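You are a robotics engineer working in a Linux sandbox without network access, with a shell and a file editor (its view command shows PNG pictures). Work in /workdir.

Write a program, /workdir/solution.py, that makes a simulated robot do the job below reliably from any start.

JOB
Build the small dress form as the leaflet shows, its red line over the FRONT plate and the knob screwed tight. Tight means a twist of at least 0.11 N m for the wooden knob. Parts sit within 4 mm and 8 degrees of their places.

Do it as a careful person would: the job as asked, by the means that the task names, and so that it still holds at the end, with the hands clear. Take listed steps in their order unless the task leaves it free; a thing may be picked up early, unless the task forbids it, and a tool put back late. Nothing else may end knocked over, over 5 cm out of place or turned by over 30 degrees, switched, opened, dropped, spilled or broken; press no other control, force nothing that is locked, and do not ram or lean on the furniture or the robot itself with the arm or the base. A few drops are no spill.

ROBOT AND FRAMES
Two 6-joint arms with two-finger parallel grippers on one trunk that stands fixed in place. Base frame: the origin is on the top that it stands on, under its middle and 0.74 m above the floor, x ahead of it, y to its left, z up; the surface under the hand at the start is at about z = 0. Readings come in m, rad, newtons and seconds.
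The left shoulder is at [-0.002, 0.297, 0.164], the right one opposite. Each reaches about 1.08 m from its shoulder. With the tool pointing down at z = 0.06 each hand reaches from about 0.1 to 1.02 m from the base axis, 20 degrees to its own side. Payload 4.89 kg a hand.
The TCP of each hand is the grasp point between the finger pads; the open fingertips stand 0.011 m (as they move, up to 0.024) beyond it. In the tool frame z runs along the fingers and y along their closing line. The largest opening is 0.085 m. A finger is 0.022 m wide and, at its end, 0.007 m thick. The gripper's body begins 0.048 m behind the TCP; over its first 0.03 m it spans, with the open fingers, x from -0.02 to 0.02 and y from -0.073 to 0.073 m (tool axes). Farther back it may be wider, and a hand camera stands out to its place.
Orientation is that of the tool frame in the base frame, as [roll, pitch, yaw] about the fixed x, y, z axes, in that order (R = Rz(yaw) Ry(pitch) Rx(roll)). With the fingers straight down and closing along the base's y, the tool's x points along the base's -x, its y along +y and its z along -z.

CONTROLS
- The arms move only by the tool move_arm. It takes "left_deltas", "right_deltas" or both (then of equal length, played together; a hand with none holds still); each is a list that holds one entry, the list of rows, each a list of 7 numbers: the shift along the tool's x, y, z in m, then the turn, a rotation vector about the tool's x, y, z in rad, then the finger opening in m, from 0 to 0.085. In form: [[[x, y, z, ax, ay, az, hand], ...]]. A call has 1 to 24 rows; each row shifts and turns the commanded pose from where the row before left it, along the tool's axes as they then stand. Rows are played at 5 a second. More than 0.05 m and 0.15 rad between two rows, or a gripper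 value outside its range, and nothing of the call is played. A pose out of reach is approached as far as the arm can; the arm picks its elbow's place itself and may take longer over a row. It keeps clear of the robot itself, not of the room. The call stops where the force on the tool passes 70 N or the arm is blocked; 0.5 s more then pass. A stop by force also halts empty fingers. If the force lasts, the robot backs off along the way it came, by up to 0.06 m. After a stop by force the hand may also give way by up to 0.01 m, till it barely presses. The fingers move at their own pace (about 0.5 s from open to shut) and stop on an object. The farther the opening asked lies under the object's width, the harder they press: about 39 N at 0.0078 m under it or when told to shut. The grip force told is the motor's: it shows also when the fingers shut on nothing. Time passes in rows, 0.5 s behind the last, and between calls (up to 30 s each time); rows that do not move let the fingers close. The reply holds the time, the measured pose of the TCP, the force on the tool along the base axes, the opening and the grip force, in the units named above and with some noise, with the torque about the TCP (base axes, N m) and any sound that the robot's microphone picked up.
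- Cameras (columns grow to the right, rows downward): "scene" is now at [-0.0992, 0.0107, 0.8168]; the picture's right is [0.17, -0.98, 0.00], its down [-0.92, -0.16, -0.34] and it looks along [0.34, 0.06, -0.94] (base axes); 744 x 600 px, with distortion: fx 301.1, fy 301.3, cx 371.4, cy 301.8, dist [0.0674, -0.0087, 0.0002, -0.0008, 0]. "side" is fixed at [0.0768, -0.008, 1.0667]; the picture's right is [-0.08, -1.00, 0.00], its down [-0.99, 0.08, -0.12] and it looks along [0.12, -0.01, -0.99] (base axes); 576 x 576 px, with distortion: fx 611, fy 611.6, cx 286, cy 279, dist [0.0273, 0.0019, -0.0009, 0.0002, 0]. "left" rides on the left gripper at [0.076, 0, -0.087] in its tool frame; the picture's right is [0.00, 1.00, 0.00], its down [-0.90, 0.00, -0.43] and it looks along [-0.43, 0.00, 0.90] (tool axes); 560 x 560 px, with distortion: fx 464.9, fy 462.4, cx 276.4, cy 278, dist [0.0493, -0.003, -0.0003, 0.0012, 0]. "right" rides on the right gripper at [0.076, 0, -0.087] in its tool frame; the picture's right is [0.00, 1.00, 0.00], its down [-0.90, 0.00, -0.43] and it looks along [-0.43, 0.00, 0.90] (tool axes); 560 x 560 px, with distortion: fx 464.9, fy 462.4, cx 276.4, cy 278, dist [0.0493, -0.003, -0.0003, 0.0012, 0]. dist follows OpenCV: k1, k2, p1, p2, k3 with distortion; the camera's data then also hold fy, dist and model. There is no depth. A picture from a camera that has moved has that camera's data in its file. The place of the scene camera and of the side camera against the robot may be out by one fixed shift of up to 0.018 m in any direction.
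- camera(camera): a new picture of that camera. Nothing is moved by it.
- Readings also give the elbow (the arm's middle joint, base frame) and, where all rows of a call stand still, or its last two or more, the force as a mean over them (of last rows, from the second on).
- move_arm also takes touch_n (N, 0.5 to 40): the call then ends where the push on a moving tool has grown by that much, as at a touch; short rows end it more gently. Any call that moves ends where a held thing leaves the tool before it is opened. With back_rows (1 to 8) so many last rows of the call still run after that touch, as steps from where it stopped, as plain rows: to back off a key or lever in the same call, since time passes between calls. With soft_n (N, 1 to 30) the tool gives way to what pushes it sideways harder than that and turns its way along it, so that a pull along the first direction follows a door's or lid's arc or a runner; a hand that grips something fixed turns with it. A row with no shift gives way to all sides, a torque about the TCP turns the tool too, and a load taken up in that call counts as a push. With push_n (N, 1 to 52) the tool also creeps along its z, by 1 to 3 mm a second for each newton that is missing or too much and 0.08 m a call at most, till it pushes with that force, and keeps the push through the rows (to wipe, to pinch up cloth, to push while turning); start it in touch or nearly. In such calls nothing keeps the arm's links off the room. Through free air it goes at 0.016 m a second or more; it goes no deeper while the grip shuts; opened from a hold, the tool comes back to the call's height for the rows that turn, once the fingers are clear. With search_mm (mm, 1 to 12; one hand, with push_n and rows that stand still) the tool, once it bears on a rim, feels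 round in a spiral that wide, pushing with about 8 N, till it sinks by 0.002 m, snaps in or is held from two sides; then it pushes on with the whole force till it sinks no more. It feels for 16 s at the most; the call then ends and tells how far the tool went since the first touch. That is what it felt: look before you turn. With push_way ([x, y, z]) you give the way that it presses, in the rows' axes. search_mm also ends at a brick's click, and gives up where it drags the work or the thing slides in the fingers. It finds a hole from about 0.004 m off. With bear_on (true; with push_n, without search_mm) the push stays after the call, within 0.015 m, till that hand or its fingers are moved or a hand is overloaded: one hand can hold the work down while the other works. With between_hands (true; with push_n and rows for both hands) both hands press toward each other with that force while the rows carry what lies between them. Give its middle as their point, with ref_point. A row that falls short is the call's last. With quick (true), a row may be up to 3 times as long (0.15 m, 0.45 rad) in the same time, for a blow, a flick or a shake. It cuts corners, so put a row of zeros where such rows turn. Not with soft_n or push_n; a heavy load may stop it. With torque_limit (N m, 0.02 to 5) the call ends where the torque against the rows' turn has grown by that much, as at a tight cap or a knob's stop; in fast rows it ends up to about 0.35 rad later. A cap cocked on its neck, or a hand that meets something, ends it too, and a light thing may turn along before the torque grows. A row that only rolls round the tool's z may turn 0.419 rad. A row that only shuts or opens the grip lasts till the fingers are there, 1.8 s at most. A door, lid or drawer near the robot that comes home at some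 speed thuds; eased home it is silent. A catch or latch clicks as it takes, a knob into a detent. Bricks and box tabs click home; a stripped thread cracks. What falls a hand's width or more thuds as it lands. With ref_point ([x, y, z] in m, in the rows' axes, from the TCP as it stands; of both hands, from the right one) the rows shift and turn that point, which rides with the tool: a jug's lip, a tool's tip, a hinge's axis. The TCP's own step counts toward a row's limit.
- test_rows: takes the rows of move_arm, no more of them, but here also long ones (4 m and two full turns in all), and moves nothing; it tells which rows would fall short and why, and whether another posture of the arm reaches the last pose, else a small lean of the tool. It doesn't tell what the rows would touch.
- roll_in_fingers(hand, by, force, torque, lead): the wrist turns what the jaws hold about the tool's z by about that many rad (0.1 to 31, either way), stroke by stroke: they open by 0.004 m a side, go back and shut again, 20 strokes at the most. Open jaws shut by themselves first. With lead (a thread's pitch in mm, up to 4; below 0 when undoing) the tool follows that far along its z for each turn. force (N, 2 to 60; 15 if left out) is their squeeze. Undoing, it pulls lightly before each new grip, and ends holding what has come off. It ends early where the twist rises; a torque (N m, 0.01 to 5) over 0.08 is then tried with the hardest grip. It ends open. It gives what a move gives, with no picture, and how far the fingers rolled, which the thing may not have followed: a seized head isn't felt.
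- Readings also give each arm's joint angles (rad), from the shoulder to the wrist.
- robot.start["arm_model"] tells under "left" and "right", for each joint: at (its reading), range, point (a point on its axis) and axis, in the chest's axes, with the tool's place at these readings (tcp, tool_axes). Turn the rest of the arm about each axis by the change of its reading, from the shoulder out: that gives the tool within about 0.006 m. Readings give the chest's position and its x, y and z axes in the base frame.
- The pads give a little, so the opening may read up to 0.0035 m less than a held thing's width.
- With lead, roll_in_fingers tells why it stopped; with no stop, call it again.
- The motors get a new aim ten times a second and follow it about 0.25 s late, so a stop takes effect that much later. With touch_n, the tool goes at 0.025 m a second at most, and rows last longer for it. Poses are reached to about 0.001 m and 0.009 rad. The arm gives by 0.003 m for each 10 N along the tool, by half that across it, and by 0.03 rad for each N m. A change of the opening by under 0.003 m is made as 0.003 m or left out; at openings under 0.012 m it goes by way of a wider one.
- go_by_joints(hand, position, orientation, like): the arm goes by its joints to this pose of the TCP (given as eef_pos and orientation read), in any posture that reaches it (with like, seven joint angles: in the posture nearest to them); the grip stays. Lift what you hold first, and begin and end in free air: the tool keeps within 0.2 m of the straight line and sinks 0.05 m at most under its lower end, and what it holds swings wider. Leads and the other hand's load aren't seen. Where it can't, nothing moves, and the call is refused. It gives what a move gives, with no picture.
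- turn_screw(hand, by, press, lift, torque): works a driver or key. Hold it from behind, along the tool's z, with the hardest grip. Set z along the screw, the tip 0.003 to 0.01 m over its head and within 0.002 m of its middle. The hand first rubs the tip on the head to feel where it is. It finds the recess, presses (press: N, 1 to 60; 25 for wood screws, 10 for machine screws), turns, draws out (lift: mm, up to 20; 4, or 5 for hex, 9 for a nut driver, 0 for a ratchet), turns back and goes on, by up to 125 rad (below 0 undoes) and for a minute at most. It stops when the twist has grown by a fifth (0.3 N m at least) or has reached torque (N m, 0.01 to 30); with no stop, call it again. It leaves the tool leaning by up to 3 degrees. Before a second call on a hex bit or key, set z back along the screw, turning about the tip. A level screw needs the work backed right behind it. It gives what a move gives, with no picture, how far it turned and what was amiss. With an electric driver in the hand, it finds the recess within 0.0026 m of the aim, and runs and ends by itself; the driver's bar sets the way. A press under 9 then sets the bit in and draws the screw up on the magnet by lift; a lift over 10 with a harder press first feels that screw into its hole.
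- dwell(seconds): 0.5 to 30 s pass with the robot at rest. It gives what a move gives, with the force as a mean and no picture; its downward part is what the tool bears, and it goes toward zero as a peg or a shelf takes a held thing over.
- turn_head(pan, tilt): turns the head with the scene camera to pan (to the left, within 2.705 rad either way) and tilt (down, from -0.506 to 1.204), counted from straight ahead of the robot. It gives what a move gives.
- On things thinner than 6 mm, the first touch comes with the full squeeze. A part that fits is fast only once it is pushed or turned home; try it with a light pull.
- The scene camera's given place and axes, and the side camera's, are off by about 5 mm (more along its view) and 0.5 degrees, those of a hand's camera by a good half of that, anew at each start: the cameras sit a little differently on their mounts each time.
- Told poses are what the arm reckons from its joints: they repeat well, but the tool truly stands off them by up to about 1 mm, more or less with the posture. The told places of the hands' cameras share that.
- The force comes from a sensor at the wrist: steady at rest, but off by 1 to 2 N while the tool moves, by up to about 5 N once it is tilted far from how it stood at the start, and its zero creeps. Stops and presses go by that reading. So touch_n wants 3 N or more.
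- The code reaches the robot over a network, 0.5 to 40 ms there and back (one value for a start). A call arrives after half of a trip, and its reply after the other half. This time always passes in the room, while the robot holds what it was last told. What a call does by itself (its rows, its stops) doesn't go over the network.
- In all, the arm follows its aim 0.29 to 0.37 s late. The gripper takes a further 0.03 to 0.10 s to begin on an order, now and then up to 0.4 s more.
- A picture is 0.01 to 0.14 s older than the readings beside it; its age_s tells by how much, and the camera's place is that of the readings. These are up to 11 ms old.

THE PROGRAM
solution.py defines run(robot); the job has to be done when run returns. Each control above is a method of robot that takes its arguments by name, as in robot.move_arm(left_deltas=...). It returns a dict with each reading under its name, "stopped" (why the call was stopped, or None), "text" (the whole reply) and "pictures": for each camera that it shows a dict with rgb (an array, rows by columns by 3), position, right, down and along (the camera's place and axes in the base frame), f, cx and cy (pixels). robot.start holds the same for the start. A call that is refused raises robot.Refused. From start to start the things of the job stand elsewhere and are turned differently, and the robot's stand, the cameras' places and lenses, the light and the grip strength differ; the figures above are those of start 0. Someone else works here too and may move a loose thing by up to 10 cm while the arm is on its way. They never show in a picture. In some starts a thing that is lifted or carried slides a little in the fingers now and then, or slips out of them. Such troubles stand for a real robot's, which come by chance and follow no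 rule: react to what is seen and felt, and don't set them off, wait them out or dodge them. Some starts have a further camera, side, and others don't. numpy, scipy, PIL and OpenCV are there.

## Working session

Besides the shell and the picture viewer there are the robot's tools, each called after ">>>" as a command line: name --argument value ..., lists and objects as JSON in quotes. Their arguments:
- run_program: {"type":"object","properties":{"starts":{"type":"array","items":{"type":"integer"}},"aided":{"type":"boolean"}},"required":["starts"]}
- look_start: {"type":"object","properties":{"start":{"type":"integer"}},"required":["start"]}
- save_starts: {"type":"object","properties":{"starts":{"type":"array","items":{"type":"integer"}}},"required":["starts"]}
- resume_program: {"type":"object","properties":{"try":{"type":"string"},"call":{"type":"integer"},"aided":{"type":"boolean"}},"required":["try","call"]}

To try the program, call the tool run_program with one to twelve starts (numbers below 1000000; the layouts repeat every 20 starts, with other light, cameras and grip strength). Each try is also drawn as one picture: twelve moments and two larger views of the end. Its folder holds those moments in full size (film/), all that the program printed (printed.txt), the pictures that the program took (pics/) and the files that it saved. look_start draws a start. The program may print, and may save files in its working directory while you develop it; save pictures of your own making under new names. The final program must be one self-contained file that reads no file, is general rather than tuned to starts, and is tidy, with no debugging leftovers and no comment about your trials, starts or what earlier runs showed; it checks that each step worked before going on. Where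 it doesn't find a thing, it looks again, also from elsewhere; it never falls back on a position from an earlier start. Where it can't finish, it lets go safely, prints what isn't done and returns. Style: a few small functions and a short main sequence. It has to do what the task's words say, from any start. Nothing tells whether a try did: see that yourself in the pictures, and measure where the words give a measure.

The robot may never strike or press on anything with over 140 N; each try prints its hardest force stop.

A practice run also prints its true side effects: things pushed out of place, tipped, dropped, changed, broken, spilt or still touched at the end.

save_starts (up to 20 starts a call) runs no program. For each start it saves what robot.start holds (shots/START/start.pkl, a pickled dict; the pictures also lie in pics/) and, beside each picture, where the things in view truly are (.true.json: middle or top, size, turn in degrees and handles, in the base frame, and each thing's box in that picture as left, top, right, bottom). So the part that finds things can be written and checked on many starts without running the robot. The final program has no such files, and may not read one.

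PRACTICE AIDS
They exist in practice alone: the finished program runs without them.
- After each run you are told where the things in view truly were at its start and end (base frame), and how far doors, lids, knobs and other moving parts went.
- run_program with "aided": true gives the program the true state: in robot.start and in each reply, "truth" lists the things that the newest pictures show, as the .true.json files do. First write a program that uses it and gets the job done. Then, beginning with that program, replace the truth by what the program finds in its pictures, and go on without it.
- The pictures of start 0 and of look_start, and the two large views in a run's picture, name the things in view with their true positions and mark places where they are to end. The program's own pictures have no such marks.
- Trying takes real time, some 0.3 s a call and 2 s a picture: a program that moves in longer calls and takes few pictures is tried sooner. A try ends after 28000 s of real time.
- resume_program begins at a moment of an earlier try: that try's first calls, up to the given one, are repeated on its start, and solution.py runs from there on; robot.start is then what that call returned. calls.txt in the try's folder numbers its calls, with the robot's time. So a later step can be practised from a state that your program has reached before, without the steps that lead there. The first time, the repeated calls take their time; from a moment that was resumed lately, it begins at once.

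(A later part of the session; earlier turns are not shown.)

```bash
cd /workdir/dev; cat src/c_arms.py src/d_vision.py
```

```text
# ------------------------------------------------------------------------------------- the arms and their clearance

HANDS = ("right", "left")
MIRROR = {"right": np.eye(4), "left": np.diag([1.0, -1, 1, 1])}
SHOULDER = shift(0.06, -0.42, 0.164)
LIMITS = np.array([[-2.967, 2.967], [-1.658, 1.954], [0.035, 2.862], [-1.151, 4.764], [0.3, 2.84], [-3.054, 3.054]])
PARKED = {"right": np.array([1.5, -0.08, 0.32, 0.24, 1.57, 0]), "left": np.array([1.4, -0.4, 0.9, 0.5, 1.57, 0])}
DOWN = turn("y", PI)
CAMERA_LEAN = 0.4433
CAMERA = shift(0.076, 0, -0.087) @ turn("y", -CAMERA_LEAN) @ turn("z", PI / 2)
WIDEST = 0.085


def link_poses(hand, joints):
    """The poses of the four links and of the tool, for each row of joint angles."""
    q = np.atleast_2d(joints).T
    links = [MIRROR[hand] @ SHOULDER @ turn("z", q[0])]
    links.append(links[-1] @ shift(0, 0.138, 0) @ turn("y", q[1]))
    links.append(links[-1] @ shift(0, -0.131, 0.425) @ turn("y", q[2]))
    links.append(links[-1] @ shift(0, 0.127, 0.392) @ turn("y", -q[3]))
    wrist = links[-1] @ shift(x=0.1) @ turn("x", PI / 2 - q[4]) @ turn("z", -q[5])
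    return links + [wrist @ DOWN @ shift(z=0.242) @ MIRROR[hand]]


def joints_for(hand, tools):
    """Joint angles with the elbow up for each tool pose; nan where it is out of reach."""
    wrist = inv(SHOULDER) @ MIRROR[hand] @ np.reshape(tools, (-1, 4, 4)) @ MIRROR[hand] @ shift(z=-0.242) @ DOWN
    x, y, z = wrist[:, :3, 3].T
    with np.errstate(invalid="ignore"):
        pan = np.arctan2(y, x) - np.arcsin(0.134 / np.hypot(x, y))
        w = turn("z", -pan) @ wrist
        pitch = np.arctan2(w[:, 0, 2], w[:, 2, 2])
        out, up = w[:, 0, 3] - 0.1 * np.cos(pitch), z + 0.1 * np.sin(pitch)
        elbow = np.arccos((out ** 2 + up ** 2 - 0.425 ** 2 - 0.392 ** 2) / (2 * 0.425 * 0.392))
        lift = np.arctan2(out, up) - np.arctan2(0.392 * np.sin(elbow), 0.425 + 0.392 * np.cos(elbow))
        q = np.c_[pan, lift, elbow, lift + elbow - pitch, np.arccos(-w[:, 1, 2]), -np.arctan2(w[:, 1, 0], w[:, 1, 1])]
        q = (q - LIMITS.mean(1) + PI) % (2 * PI) - PI + LIMITS.mean(1)
        q[~((q > LIMITS[:, 0] + 0.06) & (q < LIMITS[:, 1] - 0.06)).all(1)] = np.nan
    return q


def pointing(heading, tilt):
    """The tool pointing down, then tilted about its closing line; a tilt above zero raises the camera."""
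    return turn("z", heading) @ turn("y", tilt) @ DOWN


def beads(start, end, radius, count):
    """A row of spheres: centres and radii."""
    return np.c_[np.linspace(start, end, count), np.zeros(count) + radius]


LINKS = [np.r_[beads((0, 0, -0.15), (0, 0, 0.015), np.linspace(0.075, 0.063, 5), 5),
               beads((0, 0.04, 0), (0, 0.15, 0), 0.064, 4)],
         np.r_[beads((0, 0, 0.05), (0, 0, 0.375), [0.06, 0.05] + [0.046] * 5 + [0.05, 0.06], 9),
               beads((0, 0.012, 0.425), (0, -0.125, 0.425), 0.063, 5)],
         np.r_[beads((0, 0, 0.05), (0, 0, 0.36), [0.055] + [0.041] * 9, 10),
               beads((0, -0.018, 0.392), (0, 0.09, 0.392), 0.043, 5)],
         beads((-0.022, 0, 0), (0.07, 0, 0), 0.043, 5)]
BASE, UPPER_ARM, FOREARM, WRIST, HAND = slice(0, 5), slice(0, 16), slice(16, 36), slice(36, None), slice(46, None)


def tip_reach(gap):
    """How far the fingertips stand beyond the TCP at this opening."""
    return 0.011 + 0.0572 * (np.sqrt(1 - ((gap / 2 - 0.0051) / 0.0572) ** 2) - 0.757)


@cache
def hand_beads(gap, leeway=0.0):
    """The wrist, the camera, the fingers and the casing on the back; the leeway thins the last two for close work."""
    tip, y = tip_reach(gap), gap / 2
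    crank = np.arccos((y - 0.0055) / 0.0575) - 0.99
    knuckle, follower = np.array([0, 0.0306 + 0.0317 * np.cos(crank), 0.0317 * np.sin(crank) - 0.0835]), (0, y, tip)
    finger = np.concatenate(
        [beads((x, y + 0.0035, tip - 0.004), (x, y + 0.0035, tip - 0.032), 0.0035, 5) for x in (-0.007, 0, 0.007)]
        + [beads((-0.0095, y + 0.002, tip - 0.0015), (0.0095, y + 0.002, tip - 0.0015), 0.0015, 2)]
        + [beads((x, 0.013, -0.0775), np.add(follower, (x, 0.008, -0.044)), 0.008, 4) for x in (-0.011, 0.011)]
        + [beads(knuckle, np.add(follower, (0, 0.025, -0.051)), 0.0075, 5), beads((0, 0.04, -0.08), knuckle, 0.008, 2),
           beads(np.add(follower, (0, 0.009, -0.02)), np.add(follower, (0, 0.016, -0.042)), 0.007, 3)])
    casing = np.concatenate([beads((-0.049, -0.01, z), (-0.049, 0.01, z), 0.005, 3) for z in (-0.087, -0.102, -0.117)])
    slim = np.r_[finger, finger * [1, -1, 1, 1], casing] - [0, 0, 0, leeway]
    return np.r_[beads((0, 0, -0.265), (0, 0, -0.115), np.linspace(0.043, 0.039, 7), 7),
                 beads((0, -0.018, -0.068), (0, 0.018, -0.068), 0.021, 3),
                 beads((0, -0.012, -0.09), (0, 0.012, -0.09), 0.03, 2),
                 beads((0.04, 0, -0.115), (0.066, 0, -0.108), 0.01, 3),
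                 beads((0.083, -0.004, -0.102), (0.083, 0.004, -0.102), 0.021, 2), slim]


def part_beads(name, pose):
    rows = []
    for place, (a, b, c) in SOLIDS[kind(name)]:
        radius = min(a, b or a, c, 0.012)
        spans = [np.linspace(radius - s, s - radius, int(s / radius + 0.99)) for s in (a, b or a, c)]
        centres = np.stack(np.meshgrid(*spans), -1).reshape(-1, 3)
        rows.append(np.c_[placed(pose @ place, centres), radius + 0 * centres[:, 0]])
    return np.concatenate(rows)


def arm_beads(hand, joints, on_tool):
    groups = LINKS + [on_tool]
    centres = [placed_in_each(poses, group[:, :3]) for poses, group in zip(link_poses(hand, joints), groups)]
    return np.concatenate(centres, 1), np.concatenate(groups)[:, 3]


def gap_to_solids(centres, radii, solids, enough=0.06):
    """For each set of beads the least gap to the solids."""
    least = np.full(len(centres), enough)
    low, high = centres.min(0) - (radii + enough)[:, None], centres.max(0) + (radii + enough)[:, None]
    for pose, (a, b, c) in solids:
        extent = abs(pose[:3, :3]) @ [a, b or a, c]
        near = ((low < pose[:3, 3] + extent) & (high > pose[:3, 3] - extent)).all(1)
        if near.any():
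            x, y, z = abs(pose[:3, :3].T @ (centres[:, near].reshape(-1, 3) - pose[:3, 3]).T)
            out = np.array([x - a, y - b, z - c] if b else [np.hypot(x, y) - a, z - c])
            gaps = np.sqrt((np.maximum(out, 0) ** 2).sum(0)) + np.minimum(out.max(0), 0)
            least = np.minimum(least, (gaps.reshape(len(centres), -1) - radii[near]).min(1))
    return least


def gap_to_beads(centres, radii, others, other_radii, enough=0.06):
    reach = (radii[:, None] + other_radii + enough)[..., None]
    near = (centres.min(0)[:, None] < others.max(0) + reach) & (centres.max(0)[:, None] > others.min(0) - reach)
    i, j = np.nonzero(near.all(-1))
    return (norm(centres[:, i] - others[:, j], axis=2) - radii[i] - other_radii[j]).min(1, initial=enough)


def clearance(hand, joints, on_tool, solids, resting=PARKED):
    """For each row of joint angles the least gap to the solids, the room and the robot, the other arm resting."""
    joints = np.atleast_2d(joints)
    least, valid = np.full(len(joints), -1.0), ~np.isnan(joints).any(1)
    if valid.any():
        other = HANDS[1 - HANDS.index(hand)]
        c, r = arm_beads(hand, joints[valid], on_tool)
        moving = c[:, BASE.stop:], r[BASE.stop:]
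        to_robot = [gap_to_beads(c, r, *arm_beads(other, resting[other], hand_beads(WIDEST))) - 0.012,
                    gap_to_beads(c[:, WRIST], r[WRIST], c[:, UPPER_ARM], r[UPPER_ARM]) - 0.012,
                    gap_to_beads(c[:, HAND], r[HAND], c[:, FOREARM], r[FOREARM]) - 0.012,
                    gap_to_solids(*moving, MAST) - 0.008]
        least[valid] = np.min(to_robot + [gap_to_solids(*moving, ROOM + solids)], 0)
    return least


def joint_line(start, end, step=0.03):
    return np.linspace(start, end, int(abs(end - start).max() / step) + 2)


def find_way(is_free, start, end, tries=2500):
    """Joint angles to pass from start to end, by growing a random tree from each of them; None if there is no way."""
    rng = np.random.default_rng(0)
    low = np.maximum(np.minimum(start, end) - 0.8, LIMITS[:, 0] + 0.1)
    high = np.minimum(np.maximum(start, end) + 0.8, LIMITS[:, 1] - 0.1)

    def is_open(a, b):
        return is_free(joint_line(a, b, 0.2)) and is_free(joint_line(a, b))

    def grow(branches, goal, reach):
        branch = min(branches, key=lambda b: abs(b[-1] - goal) @ [3, 3, 2, 1, 1, 0.5])
        node = branch[-1] + (goal - branch[-1]) * min(1, reach / (abs(goal - branch[-1]).max() + 1e-9))
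        if is_open(branch[-1], node):
            branches.append(branch + [node])
            return True
        return False

    if is_open(start, end):
        return [start, end]
    trees = [[start]], [[end]]
    for k in range(tries):
        this, other = trees[k % 2], trees[1 - k % 2]
        if grow(this, rng.uniform(low, high), rng.choice([0.15, 0.5])) and grow(other, this[-1][-1], 9):
            way = trees[0][-1] + trees[1][-1][-2::-1]
            way = [q for a, b in zip(way, way[1:]) for q in joint_line(a, b, 0.4)[:-1]] + [end]
            for _ in range(50):
                i, j = sorted(rng.integers(0, len(way), 2))
                if j > i + 1 and is_open(way[i], way[j]):
                    way = way[:i + 1] + way[j:]
            return way
    return None


# ----------------------------------------------------------------------------------------------------------- seeing

class View:
    """A picture, the pose of its camera and the faces that stand in its way, by name."""

    def __init__(self, picture, pose, screens):
        self.picture, self.pose, self.screens = picture, pose, screens
        self.image = picture["rgb"].astype(np.float32)

    def project(self, points):
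        lens = self.picture
        x, y, z = np.moveaxis((points - self.pose[:3, 3]) @ self.pose[:3, :3], -1, 0)
        x, y = x / np.maximum(z, 1e-3), y / np.maximum(z, 1e-3)
        k1, k2, p1, p2 = lens["dist"][:4]
        r2 = np.minimum(x * x + y * y, 4)
        k = 1 + k1 * r2 + k2 * r2 * r2
        return np.stack([lens["cx"] + lens["f"] * (x * k + 2 * p1 * x * y + p2 * (r2 + 2 * x * x)),
                         lens["cy"] + lens["fy"] * (y * k + 2 * p2 * x * y + p1 * (r2 + 2 * y * y))], -1)

    def shows(self, pixels):
        return ((pixels > 4) & (pixels < np.array(self.image.shape[1::-1]) - 5)).all(-1)

    def across(self, points, directions):
        """The pixels of points on edges, and the directions across these edges in the picture."""
        pixels = self.project(points)
        return pixels, unit(self.project(points + 1e-4 * directions) - pixels)[:, ::-1] * [-1, 1]


def finger_faces(gap):
    tip, y = tip_reach(gap) / MM, gap / 2 / MM
    boxes = [(13, 6, tip - 40, tip + 2, y + 4.5), (20, 18, -80, tip - 33, y + 16), (10, 5, tip - 40, tip - 8, y + 12)]
    return np.concatenate([block(*size, y=side * middle).faces for *size, middle in boxes for side in (-1, 1)])


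def is_hidden(points, eye, faces):
    rays, corners = points - eye, faces - eye
    normals = np.cross(corners[:, 1] - corners[:, 0], corners[:, 2] - corners[:, 0])
    levels = (normals * corners[:, 0]).sum(1)
    sides = np.cross(corners, np.roll(corners, -1, 1))
    middle = rays.mean(0)
    near = (levels < 0) & (sides @ middle < norm(sides, axis=2) * norm(rays - middle, axis=1).max()).all(1)
    hit = (rays * (1 - 0.003 / norm(rays, axis=1, keepdims=True))) @ normals[near].T < levels[near]
    for side in range(3):
        hit &= rays @ sides[near, side].T <= 0
    return hit.any(1)


def screens_for(view, name, pose):
    others = [faces for other, faces in view.screens.items() if other != name]
    return np.concatenate([placed(pose, shape_of(name).faces)] + others)


def outline(view, name, pose, spacing=4.0):
    """Points on those edges of a thing that the view should show, and the edges' directions, in the thing's frame."""
    shape, eye = shape_of(name), view.pose[:3, 3]
    to_eye = unit(placed(inv(pose), eye) - shape.edges[:, :2].mean(1))
    facing = (shape.edges[:, 2:] * to_eye[:, None]).sum(2)
    ends = shape.edges[(facing.prod(1) < 0) | (shape.sharp & (facing.max(1) > 0.15)), :2]
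    lengths = norm(np.diff(view.project(placed(pose, ends)), axis=1)[:, 0], axis=1)
    run = np.r_[0, np.cumsum(np.minimum(lengths, 1500))]
    index, share = np.divmod(np.interp(np.arange(spacing / 2, run[-1], spacing), run, np.arange(len(run))), 1)
    start, end = ends[index.astype(int)].transpose(1, 0, 2)
    points = start + share[:, None] * (end - start)
    keep = view.shows(view.project(placed(pose, points)))
    if keep.any():
        keep[keep] = ~is_hidden(placed(pose, points[keep]), eye, screens_for(view, name, pose))
    return points[keep], unit(end - start)[keep]


def nearest_edges(view, pixels, across, reach):
    """How far across each pixel the nearest clear edge lies, and its strength from 0 to 1."""
    steps = np.arange(-reach - 1.5, reach + 1.6, 0.5)
    line = pixels[:, None] + steps[:, None] * across[:, None]
    colours = np.mean([cv2.remap(view.image, np.float32(line + across[:, None, ::-1] * [side, -side]), None,
                                 cv2.INTER_CUBIC, borderMode=cv2.BORDER_REPLICATE) for side in (-1.5, 0, 1.5)], 0)
    change = colours[:, 3:] + colours[:, 2:-1] - colours[:, 1:-2] - colours[:, :-3]
    size, contrast = norm(change, axis=2), norm(change / (colours[:, 2:-1] + colours[:, 1:-2] + 60), axis=2)
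    before, here, after, offsets = size[:, :-2], size[:, 1:-1], size[:, 2:], steps[3:-2] - 0.25
    strength = np.minimum(contrast[:, 1:-1] / 0.15, 1) * (here >= before) * (here > after)
    best = np.argmax(strength * np.exp(-0.7 * (offsets / reach) ** 2), 1)
    before, here, after, strength = (a[np.arange(len(best)), best] for a in (before, here, after, strength))
    return offsets[best] + 0.25 * np.clip((before - after) / (before - 2 * here + after - 1e-6), -1, 1), strength


def match_edges(view, name, pose, reach):
    """Outline points, the pixels of the edges found near them, the directions across and the strengths."""
    points, directions = outline(view, name, pose)
    if len(points) < 8:
        return np.zeros((0, 3)), np.zeros((0, 2)), np.zeros((0, 2)), np.zeros(0)
    pixels, across = view.across(placed(pose, points), directions @ pose[:3, :3].T)
    offsets, strength = nearest_edges(view, pixels, across, reach)
    return points, pixels + offsets[:, None] * across, across, strength


def support(views, name, pose):
    """The share of the thing's outline that lies on edges in the views."""
    strength = np.concatenate([match_edges(view, name, pose, 1.5)[3] for view in views])
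    return strength.sum() / (len(strength) + 10)


def fit(views, name, pose, slack, pivot, start=np.zeros(6), reaches=(8, 5, 3, 2, 2), camera_slack=np.zeros(6)):
    """Moves a pose till the thing's outline lies on the edges in the views; gives it and the camera's correction.

    The slack tells how far it is expected to shift along and turn about the axes of the pivot.
    """
    scale = np.r_[slack, camera_slack]
    freedoms = np.diag(scale)[scale > 0]

    def poses_at(x):
        twists = x @ freedoms
        return pivot @ from_twist(twists[:6]) @ inv(pivot) @ pose, from_twist(twists[6:])

    def as_told(x):
        thing, correction = poses_at(x)
        return [view.pose @ inv(view.pose @ correction) @ thing for view in views]

    def misses(x):
        return np.concatenate([((view.project(placed(thing, points)) - pixels) * across).sum(1)
                               for view, thing, (points, pixels, across, _) in zip(views, as_told(x), matches)])

    x = np.r_[start, np.zeros(6)][scale > 0]
    for reach in reaches:
        matches = [match_edges(view, name, thing, reach) for view, thing in zip(views, as_told(x))]
        trust = np.concatenate([match[3] for match in matches]) ** 2
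        trust *= 100 * len(views) / (len(trust) + 100)
        miss, step = misses(x), 0 * x
        slopes = np.array([(misses(x + 0.01 * axis) - miss) / 0.01 for axis in np.eye(len(x))])
        for k in range(8):
            weights = trust / (1 + ((miss + step @ slopes) / (reach * max(0.25, 0.7 ** k))) ** 2)
            step = -np.linalg.solve(slopes * weights @ slopes.T + np.eye(len(x)), slopes * weights @ miss + x)
        x = x + step
    return poses_at(x)


def edge_maps(view, tolerance):
    """For each of eight directions, how clear an edge lies within so many pixels."""
    image = cv2.GaussianBlur(view.image, (0, 0), 0.8 + tolerance / 6)
    gx, gy = (cv2.Sobel(image, cv2.CV_32F, *order) * (0.8 + tolerance / 6) / (image + 30) for order in ((1, 0), (0, 1)))
    change = [norm(gx * np.cos(k * PI / 8) + gy * np.sin(k * PI / 8), axis=2) for k in range(8)]
    disc = cv2.getStructuringElement(cv2.MORPH_ELLIPSE, (2 * int(tolerance * 0.7) + 1,) * 2)
    maps = [cv2.dilate(np.float32(np.clip((change[k] - 2 * change[k - 4]) / 0.3, 0, 1)), disc) for k in range(8)]
    maps = np.array([cv2.GaussianBlur(edges, (0, 0), tolerance / 2.5) for edges in maps])
    maps[:, [0, -1]] = maps[:, :, [0, -1]] = 0
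    return maps - 0.4 * maps.mean(0)


def look_up(maps, directions, pixels):
    column, row = np.moveaxis(np.clip(pixels + 0.5, 0, np.array(maps.shape[:0:-1]) - 1).astype(int), -1, 0)
    return maps[directions, row, column]


def sketch(view, name, pose, count=90):
    """Some points of the outline in the thing's frame, and which of the eight directions runs across each."""
    points, directions = outline(view, name, pose)
    chosen = np.unique(np.linspace(0, len(points), count, endpoint=False).astype(int))[:len(points)]
    across = view.across(placed(pose, points[chosen]), directions[chosen] @ pose[:3, :3].T)[1]
    return points[chosen], np.round(np.arctan2(across[:, 1], across[:, 0]) / (PI / 8)).astype(int) % 8


def locate(views, name, pose, slack, pivot):
    """The best fit from several likely starts within the slack, and its support."""
    starts = np.random.default_rng(0).normal(size=(3000, 6))
    variants = pivot @ from_twist(starts * slack) @ inv(pivot) @ pose
    scores = -0.005 * (starts ** 2).sum(1)
    for view in views:
        points, directions = sketch(view, name, pose)
        pixels = view.project(placed_in_each(variants, points))
        scores += look_up(edge_maps(view, 3), directions, pixels).sum(1) / (len(points) + 10) / len(views)
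    fits = [fit(views, name, pose, slack, pivot, start)[0] for start in [0 * slack, *starts[np.argsort(-scores)[:4]]]]
    return max(((pose, support(views, name, pose)) for pose in fits), key=lambda found: found[1])


def search(views, name, spot, radius, rests, count=12):
    """Rough poses, the best first, for a thing that stands in one of the rests within the radius of a spot."""
    size = max(norm(placed(rest, surface(name))[:, :2], axis=1).max() for rest in rests)
    top = max(placed(rest, surface(name))[:, 2].max() for rest in rests)
    step = max(size / 20, 0.0025)
    margin, span = int(size / step) + 2, int(radius / step)
    z, y, x = np.mgrid[0:top / step + 2, -span - margin:span + margin + 1, -span - margin:span + margin + 1] * step
    volumes = []
    for view in views:
        maps = edge_maps(view, step * view.picture["f"] / norm(view.pose[:3, 3] - spot))
        volume = look_up(maps, slice(None), view.project(np.stack([x, y, z], -1) + spot))
        volumes.append(np.lib.stride_tricks.sliding_window_view(volume, (2 * span + 1,) * 2, (2, 3)))
    found = []
    for pose in [turn("z", yaw) @ rest for rest in rests for yaw in np.arange(0, 2 * PI, 2 * step / size)]:
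        scores, total = 0, 10
        for view, volume in zip(views, volumes):
            points, directions = sketch(View(view.picture, view.pose, {}), name, shift(*spot) @ pose)
            i, j, k = np.round(placed(pose, points) / step).astype(int).T
            scores, total = scores + volume[directions, k, j + margin, i + margin].sum(0), total + len(points)
        j, i = np.unravel_index(np.argmax(scores), np.shape(scores))
        found.append((scores[j, i] / total, shift(*spot + step * np.array([i - span, j - span, 0])) @ pose))
    return [pose for _, pose in sorted(found, key=lambda item: -item[0])[:count]]


def red_line(views, name, pose):
    """Up to 1 if the views show the red line where this pose has it, down to -1 if they show none there."""
    if name not in ("hip", "waist", "bust"):
        return 0
    middles = shape_of(name).edges[:, :2].mean(1)
    _, y, z = middles[(abs(middles[:, 0]) < 1e-4) & (middles[:, 1] < -0.0135)].T
    heights = np.linspace(0.002, z.max() - 0.002, 20)
    line, votes = placed(pose, np.c_[0 * heights, np.interp(heights, z, y) - 0.0005, heights]), []
    for view in views:
        red, green = view.image[..., 0], view.image[..., 1]
        is_red = cv2.dilate(np.uint8(red - green > 0.3 * (red + green + 20)), np.ones((11, 11)))
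        seen = view.shows(view.project(line)) & ~is_hidden(line, view.pose[:3, 3], screens_for(view, name, pose))
        votes += list(2.0 * look_up(is_red[None], 0, view.project(line[seen])) - 1)
    return sum(votes) / (len(votes) + 5)
```

```bash
cd /workdir/dev; cat src/e_rig.py src/f_plan.py
```

```text
# ------------------------------------------------------------------------------------- the robot and what it knows

class Rig:
    """The robot with its working hand, and what is known of the things."""

    def __init__(self, robot):
        self.robot, self.now, self.hand = robot, robot.start, HANDS[0]
        self.openings = dict.fromkeys(HANDS, WIDEST)
        self.corrections = dict.fromkeys(HANDS, np.eye(4))      # of the cameras on their mounts
        self.poses = {}         # of the things that stand or lie somewhere
        self.held = {}          # the part in the hand, with its pose in the tool frame
        self.lost = {}          # the last known poses of parts that are not there any more
        self.done = {}          # the seats of the parts that are built in, in the frames of their bases
        self.unseen = []        # the space that has not been looked into
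        self.random = np.random.default_rng(0)

    def reading(self, name):
        return np.array(self.now[f"{self.hand}_{name}"])

    @property
    def joints(self):
        return {hand: np.delete(self.now[f"{hand}_joint angles"], 2) for hand in HANDS}

    @property
    def gap(self):
        return float(self.reading("finger_gap"))

    @property
    def tool(self):
        pose = shift(*self.reading("eef_pos"))
        pose[:3, :3] = Rotation.from_euler("xyz", self.reading("orientation")).as_matrix()
        return pose

    def solids(self, without=()):
        return [(pose @ place, size) for name, pose in self.poses.items() if name not in without
                for place, size in SOLIDS[kind(name)]]

    def on_tool(self):
        return np.concatenate([hand_beads(self.gap)] + [part_beads(*held) for held in self.held.items()])

    def play(self, poses, **options):
        """Takes the tool through the poses, five a second; tells why it stopped short, if it did."""
        rows = [[*to_twist(inv(a) @ b).tolist(), self.openings[self.hand]] for a, b in zip([self.tool] + poses, poses)]
        for first in range(0, len(rows), 24):
            self.now = self.robot.move_arm(**{f"{self.hand}_deltas": [rows[first:first + 24]]}, **options)
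            if self.held and ("left the tool" in str(self.now["stopped"]) or self.gap < self.openings[self.hand] + 0.004):
                name, in_tool = self.held.popitem()
                self.lost[name] = self.tool @ in_tool
                raise Mishap("it slipped out of the fingers")
            if self.now["stopped"]:
                return self.now["stopped"]
        return None

    def slide(self, goal, step=0.015):
        """Goes straight to the goal and comes to rest."""
        if self.play(between(self.tool, goal, step) + [goal]):
            raise Mishap("the hand was stopped on its way")

    def feel(self, goal, step=0.001, force=8):
        """Goes straight toward the goal; tells whether a touch ended that."""
        return bool(self.play(between(self.tool, goal, step, 0.02), touch_n=force))

    def set_opening(self, opening):
        opening = float(np.clip(opening, 0, WIDEST))
        if opening != self.openings[self.hand]:
            self.openings[self.hand] = opening
            self.play([self.tool] * 2)

    def travel(self, goal):
        """Goes to these joint angles by a way that is clear of everything known."""
        start, around = self.joints[self.hand], (self.on_tool(), self.solids() + self.unseen, self.joints)
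        at_ends = clearance(self.hand, [start, goal], *around)

        def is_free(joints):
            near_ends = at_ends - 0.002 + 0.05 * abs(joints[:, None] - [start, goal]).max(2)
            return (clearance(self.hand, joints, *around) > np.minimum(near_ends.min(1), 0.018)).all()

        way = find_way(is_free, start, goal) if at_ends[1] > 0 else None
        log("travel", self.hand, goal, at_ends, way and len(way))
        if way is None:
            raise Mishap("there is no free way for the arm")
        joints = np.concatenate([joint_line(a, b, 0.004) for a, b in zip(way, way[1:])])
        tools = link_poses(self.hand, joints)[-1]
        turns = Rotation.from_matrix(tools[:-1, :3, :3].transpose(0, 2, 1) @ tools[1:, :3, :3]).magnitude()
        times = np.max([norm(np.diff(tools[:, :3, 3], axis=0), axis=1) / 0.035, turns / 0.125,
                        abs(np.diff(joints, axis=0)).max(1) / 0.125], 0).cumsum()
        stopped = self.play(list(tools[1:][np.diff(np.floor(times), prepend=0) > 0]) + [tools[-1]] * 3)
        if stopped or abs(self.joints[self.hand] - goal).max() > 0.08:
            raise Mishap("the arm did not get where it was sent")

    def reach(self, tool):
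        self.travel(joints_for(self.hand, tool)[0])

    def has_room(self, tools):
        return clearance(self.hand, joints_for(self.hand, tools), self.on_tool(), self.solids()) > 0.012

    def park(self):
        self.travel(PARKED[self.hand])

    def use(self, hand):
        if hand != self.hand:
            self.park()
            self.hand = hand

    def screens(self):
        things = {**self.poses, **{name: self.tool @ in_tool for name, in_tool in self.held.items()}}
        return {"fingers": placed(self.tool, finger_faces(self.gap)),
                **{name: placed(pose, shape_of(name).faces) for name, pose in things.items()}}

    def snap(self):
        picture = self.robot.camera(camera=self.hand)["pictures"][self.hand]
        pose = shift(*picture["position"])
        pose[:3, :3] = Rotation.from_matrix(np.c_[picture["right"], picture["down"], picture["along"]]).as_matrix()
        return View(picture, pose @ self.corrections[self.hand], self.screens())

    def vantage(self, hand, point, distance, slants, taken, without):
        """The cost and the joint angles of the handiest pose from which a hand's camera has the point in sight."""
        headings, slant = (np.radians(a).ravel() for a in np.meshgrid(range(0, 360, 20), slants))
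        cameras = pointing(headings, CAMERA_LEAN - slant) @ CAMERA
        cameras[:, :3, 3] = point - distance * cameras[:, :3, 2]
        joints = joints_for(hand, cameras @ inv(CAMERA))
        on_tool = self.on_tool() if self.held else hand_beads(WIDEST)
        room = clearance(hand, joints, on_tool, self.solids() + self.unseen)
        sight = point - cameras[:, None, :3, 2] * np.linspace(0.03, distance, 12)[:, None]
        hidden = gap_to_solids(sight, np.zeros(12), self.solids(without) + MAST, 0.02)
        costs = abs(joints - (self.joints if hand == self.hand else PARKED)[hand]).max(1) + 3 * (hand != self.hand)
        costs += 2 * abs(slant - slant[0]) - 30 * np.minimum(room, 0.04) - 200 * hidden
        for view in taken:
            costs += 10 * np.maximum(cameras[:, :3, 2] @ view.pose[:3, 2] - 0.8, 0) / 0.2
        costs = np.where((room > 0.016) & (hidden > 0), costs, np.inf)
        return costs.min(), joints[costs.argmin()]

    def look_at(self, point, distance, count=1, slants=(0, 14, -15, 28), hands=HANDS, through=()):
        """Up to so many views of the point from about that far, from different sides; slants in degrees from above."""
        views = []
        for _ in range(count):
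            for extra in (0, 0.06, 0.14):
                offers = {hand: self.vantage(hand, point, distance + extra, slants, views, through)
                          for hand in ([self.hand] if self.held else hands)}
                hand = min(offers, key=lambda h: offers[h][0])
                if offers[hand][0] < np.inf:
                    self.use(hand)
                    self.travel(offers[hand][1])
                    self.set_opening(self.openings[hand] if self.held else WIDEST)
                    views.append(self.snap())
                    break
        if not views:
            raise Mishap("there is no room to look")
        return views


# ------------------------------------------------------------------------------------------ choosing how to hold

@dataclass
class Part:
    base: str           # what it goes onto
    seat: float         # its height there, in mm
    depth: float        # how far it slides to get there
    turns: int          # in how many ways it fits
    lowest: float       # how far down on it the fingers usually come
    headings: tuple     # of the tool in its frame, in degrees: the pads lie on flats
    tilts: tuple        # of the tool, the best first
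    holds: tuple        # the heights at which it can be held in any other way


SQUARE, ROUND, SIDEWAYS = (0, 180, 90, 270), tuple(np.arange(16) * 22.5 + 11.25), (0, 180)
BESIDE_POLE = (-36, -31, -45, -22, 65, 55, 0, 15, -12, 30)
PARTS = {
    "pole": Part("foot", 13, 24, 4, 100, SQUARE, (-35, -45), (95, 125, 155)),
    "dish": Part("pole", 24, 222, 4, -1, ROUND, (-37, -45, 0), (8,)),
    "column": Part("pole", 29, 217, 4, 14, ROUND, (-37, -45, 0), (21,)),
    "hip": Part("pole", 71, 175, 1, 5, SIDEWAYS, BESIDE_POLE, (20, 35, 50)),
    "waist": Part("pole", 121, 125, 1, 7, SIDEWAYS, BESIDE_POLE, (14,)),
    "bust": Part("pole", 149, 97, 1, 66, SQUARE + ROUND, (0, -12), (14, 26, 75)),
    "neck plate": Part("pole", 225, 21, 4, 2, ROUND, (0, -12), (5,)),
    "knob": Part("pole", 235, 11, 6, 6, ROUND, (0,), (16,)),
    "arm": Part("bust", 56.3, 17.5, 2, -28, (165, 195, 15, 345), (0, 15, -15, 30, -30), (-20, -50, -75)),
}
ASIDE = {-31: -7, -22: -9, 55: 8}       # by tilt: how far beside the bore the fingers hold, to clear the pole
STANDING = ("dish", "column", "hip", "waist", "bust", "neck plate", "knob")
BACK, LIFT, HOVER, PLAY = 0.05, 0.045, 0.06, 0.016


def usual_holds(name):
    """Where the pads are, in the part's frame, to take it upright from above, and what each way costs."""
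    part = PARTS[name]
    for rank, tilt in enumerate(part.tilts):
        for heading in part.headings:
            height = part.lowest + 11 * abs(np.sin(np.radians(tilt))) + 9 * np.cos(np.radians(tilt))
            hook_side = np.cos(np.radians(heading)) if name == "arm" else 0
            aside = ASIDE.get(tilt, 0) + 3 * hook_side
            pads = turn("z", np.radians(heading)) @ shift(aside * MM, 0, height * MM) @ pointing(0, np.radians(tilt))
            yield pads, rank + 3 * (hook_side > 0) + 3 * (name == "bust" and heading in ROUND)


def other_holds(name):
    """Ways to hold the part from any side, with the pads more or less far over it."""
    part = PARTS[name]
    for heading in {"arm": range(15, 360, 30), "hip": SQUARE, "waist": SQUARE, "bust": SQUARE}.get(name, part.headings):
        for tilt in range(-180, 180, 15):
            for height in part.holds:
                for short in (0, 5, 9, 14):
                    pads = shift(z=height * MM) @ pointing(*np.radians([heading, tilt])) @ shift(z=-short * MM)
                    yield pads, 20 + short


def span_between(points, pads, margin=0.0):
    """How far the points reach toward the one and the other pad."""
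    x, y, z = placed(inv(pads), points).T
    inside = y[(abs(x) < 0.011 + margin) & (z > -0.028 - margin) & (z < 0.009 + margin)]
    return np.array([inside.min(initial=1), inside.max(initial=-1)])


@cache
def grips(name):
    """The poses of the tool in the part's frame by which it can be held, the widths and the costs."""
    points, rows = surface(name), []
    tree = cKDTree(points)
    for pads, cost in [*usual_holds(name), *other_holds(name)]:
        span = span_between(points, pads)
        width = round(span[1] - span[0], 3)
        if 0.008 < width < WIDEST - 0.006:
            tool = pads @ shift(0, span.mean(), 0.009 - tip_reach(width))
            taper = np.diff(span_between(points, pads, 0.002) - span_between(points, pads, -0.003))[0]
            hand = hand_beads(width + 0.002)
            if cost < 20 or taper < 0.005 and (tree.query(placed(tool, hand[:, :3]))[0] > hand[:, 3] - 0.001).all():
                rows.append((tool, width, cost + 1000 * taper * (cost >= 20)))
    return [np.array(column) for column in zip(*rows)]


def room_for(rig, hand, name, tools, widths, rise):
    """For each tool pose the room that the arm has in coming there from behind and in rising from it."""
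    stations = [tools @ shift(z=-BACK), tools] + [shift(z=z) @ tools for z in np.linspace(0, rise, 4)[1:]]
    joints = joints_for(hand, np.stack(stations, 1)).reshape(len(tools), -1, 6)
    solids, room = rig.solids(without=[name]), np.zeros(len(tools))
    for i in np.nonzero(abs(np.diff(joints, axis=1)).max((1, 2)) < 0.7)[0]:
        on_tool = np.r_[hand_beads(min(widths[i] + PLAY, WIDEST), 0.008), hand_beads(widths[i], 0.008)]
        gaps = clearance(hand, joints[i], on_tool, solids)
        room[i] = (gaps.min() > 0.0095) * np.minimum(gaps, 0.03).mean()
    return room


def merits(rig, name, pose, among, rise=LIFT):
    """By hand and grip, how well the part can be taken from this pose or brought to it; zero where it can't."""
    tools, widths, costs = grips(kind(name))
    tools, table = pose @ tools, np.zeros((len(HANDS), len(tools)))
    handy = (tools[:, 2, 2] < 0.1) & (abs(tools[:, 2, 1]) < 0.6)
    for row, hand, chosen in zip(table, HANDS, (among + table > 0) & handy):
        if chosen.any():
            row[chosen] = room_for(rig, hand, name, tools[chosen], widths[chosen], rise)
    return table * 0.95 ** costs


def seats(rig, name):
    """The poses, in the frame of its base, in which the part may end."""
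    part = PARTS[kind(name)]
    poses = turn("z", np.arange(part.turns) * 2 * PI / part.turns) @ shift(z=part.seat * MM)
    if kind(name) == "arm":
        taken = [seat[0, 3] for other, seat in rig.done.items() if kind(other) == "arm"]
        return [pose for pose in poses @ shift(x=58.4 * MM) if all(pose[0, 3] * x < 0 for x in taken)]
    return list(poses)


def free_places(rig, name, rests):
    """Poses, in no order, in which the part could rest on the bare table."""
    for k, (x, y, yaw) in enumerate(rig.random.uniform([0.12, -0.42, 0], [0.45, 0.42, 2 * PI], (1200, 3))):
        pose = shift(x, y) @ turn("z", yaw) @ rests[k % len(rests)]
        part = part_beads(name, pose)
        if gap_to_solids(part[None, :, :3], part[:, 3], rig.solids(without=[name]) + MAST)[0] > 0.02:
            yield pose


def stopovers(rig, name, taking, rests, putting=None):
    """Some free places to which the part can be brought, and from which it gets on, with the merits of the grips."""
    offers = []
    for place in free_places(rig, name, rests):
        onward = 1 if putting is None else (merits(rig, name, place, putting) * putting).max()
        there = merits(rig, name, place, taking * onward)
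        if there.any():
            offers.append((taking * there * onward, place, False))
        if len(offers) == 10:
            break
    return offers


def options(rig, name):
    """Lists of offers, the most direct first: merits by hand and grip, where to go, and whether that is the seat."""
    part, pose, usual = PARTS[kind(name)], rig.poses[name], grips(kind(name))[2] < 20

    def putting(among):
        return [(merits(rig, name, rig.poses[part.base] @ seat, among, part.depth * MM + HOVER), seat)
                for seat in seats(rig, name)]

    usual_putting = putting(usual)
    for among in (usual, ~usual):
        taking = merits(rig, name, pose, among)
        if among is usual or name not in STANDING:
            yield [(taking * table, seat, True) for table, seat in (usual_putting if among is usual else putting(taking))]
        if name in STANDING and taking.any():
            yield stopovers(rig, name, taking, [np.eye(4)], np.max([table for table, _ in usual_putting], 0))
    if taking.any():
        yield stopovers(rig, name, taking, [lying(name, 90, roll) for roll in range(0, 360, 15)])


def plan(rig, name, whim):
    """The hand, the number of the grip, where to go and whether that is the seat; whim varies the choice."""
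    for offers in options(rig, name):
        table = np.array([offer[0] * [[1 + 0.1 * (hand == rig.hand)] for hand in HANDS] for offer in offers])
        log("plan", name, len(offers), (table > 0).sum())
        if table.any():
            table *= 1 + whim * rig.random.random(table.shape)
            offer, hand, grip = np.unravel_index(np.argmax(table), table.shape)
            return HANDS[hand], grip, *offers[offer][1:]
    raise Mishap("no grip suits")
```

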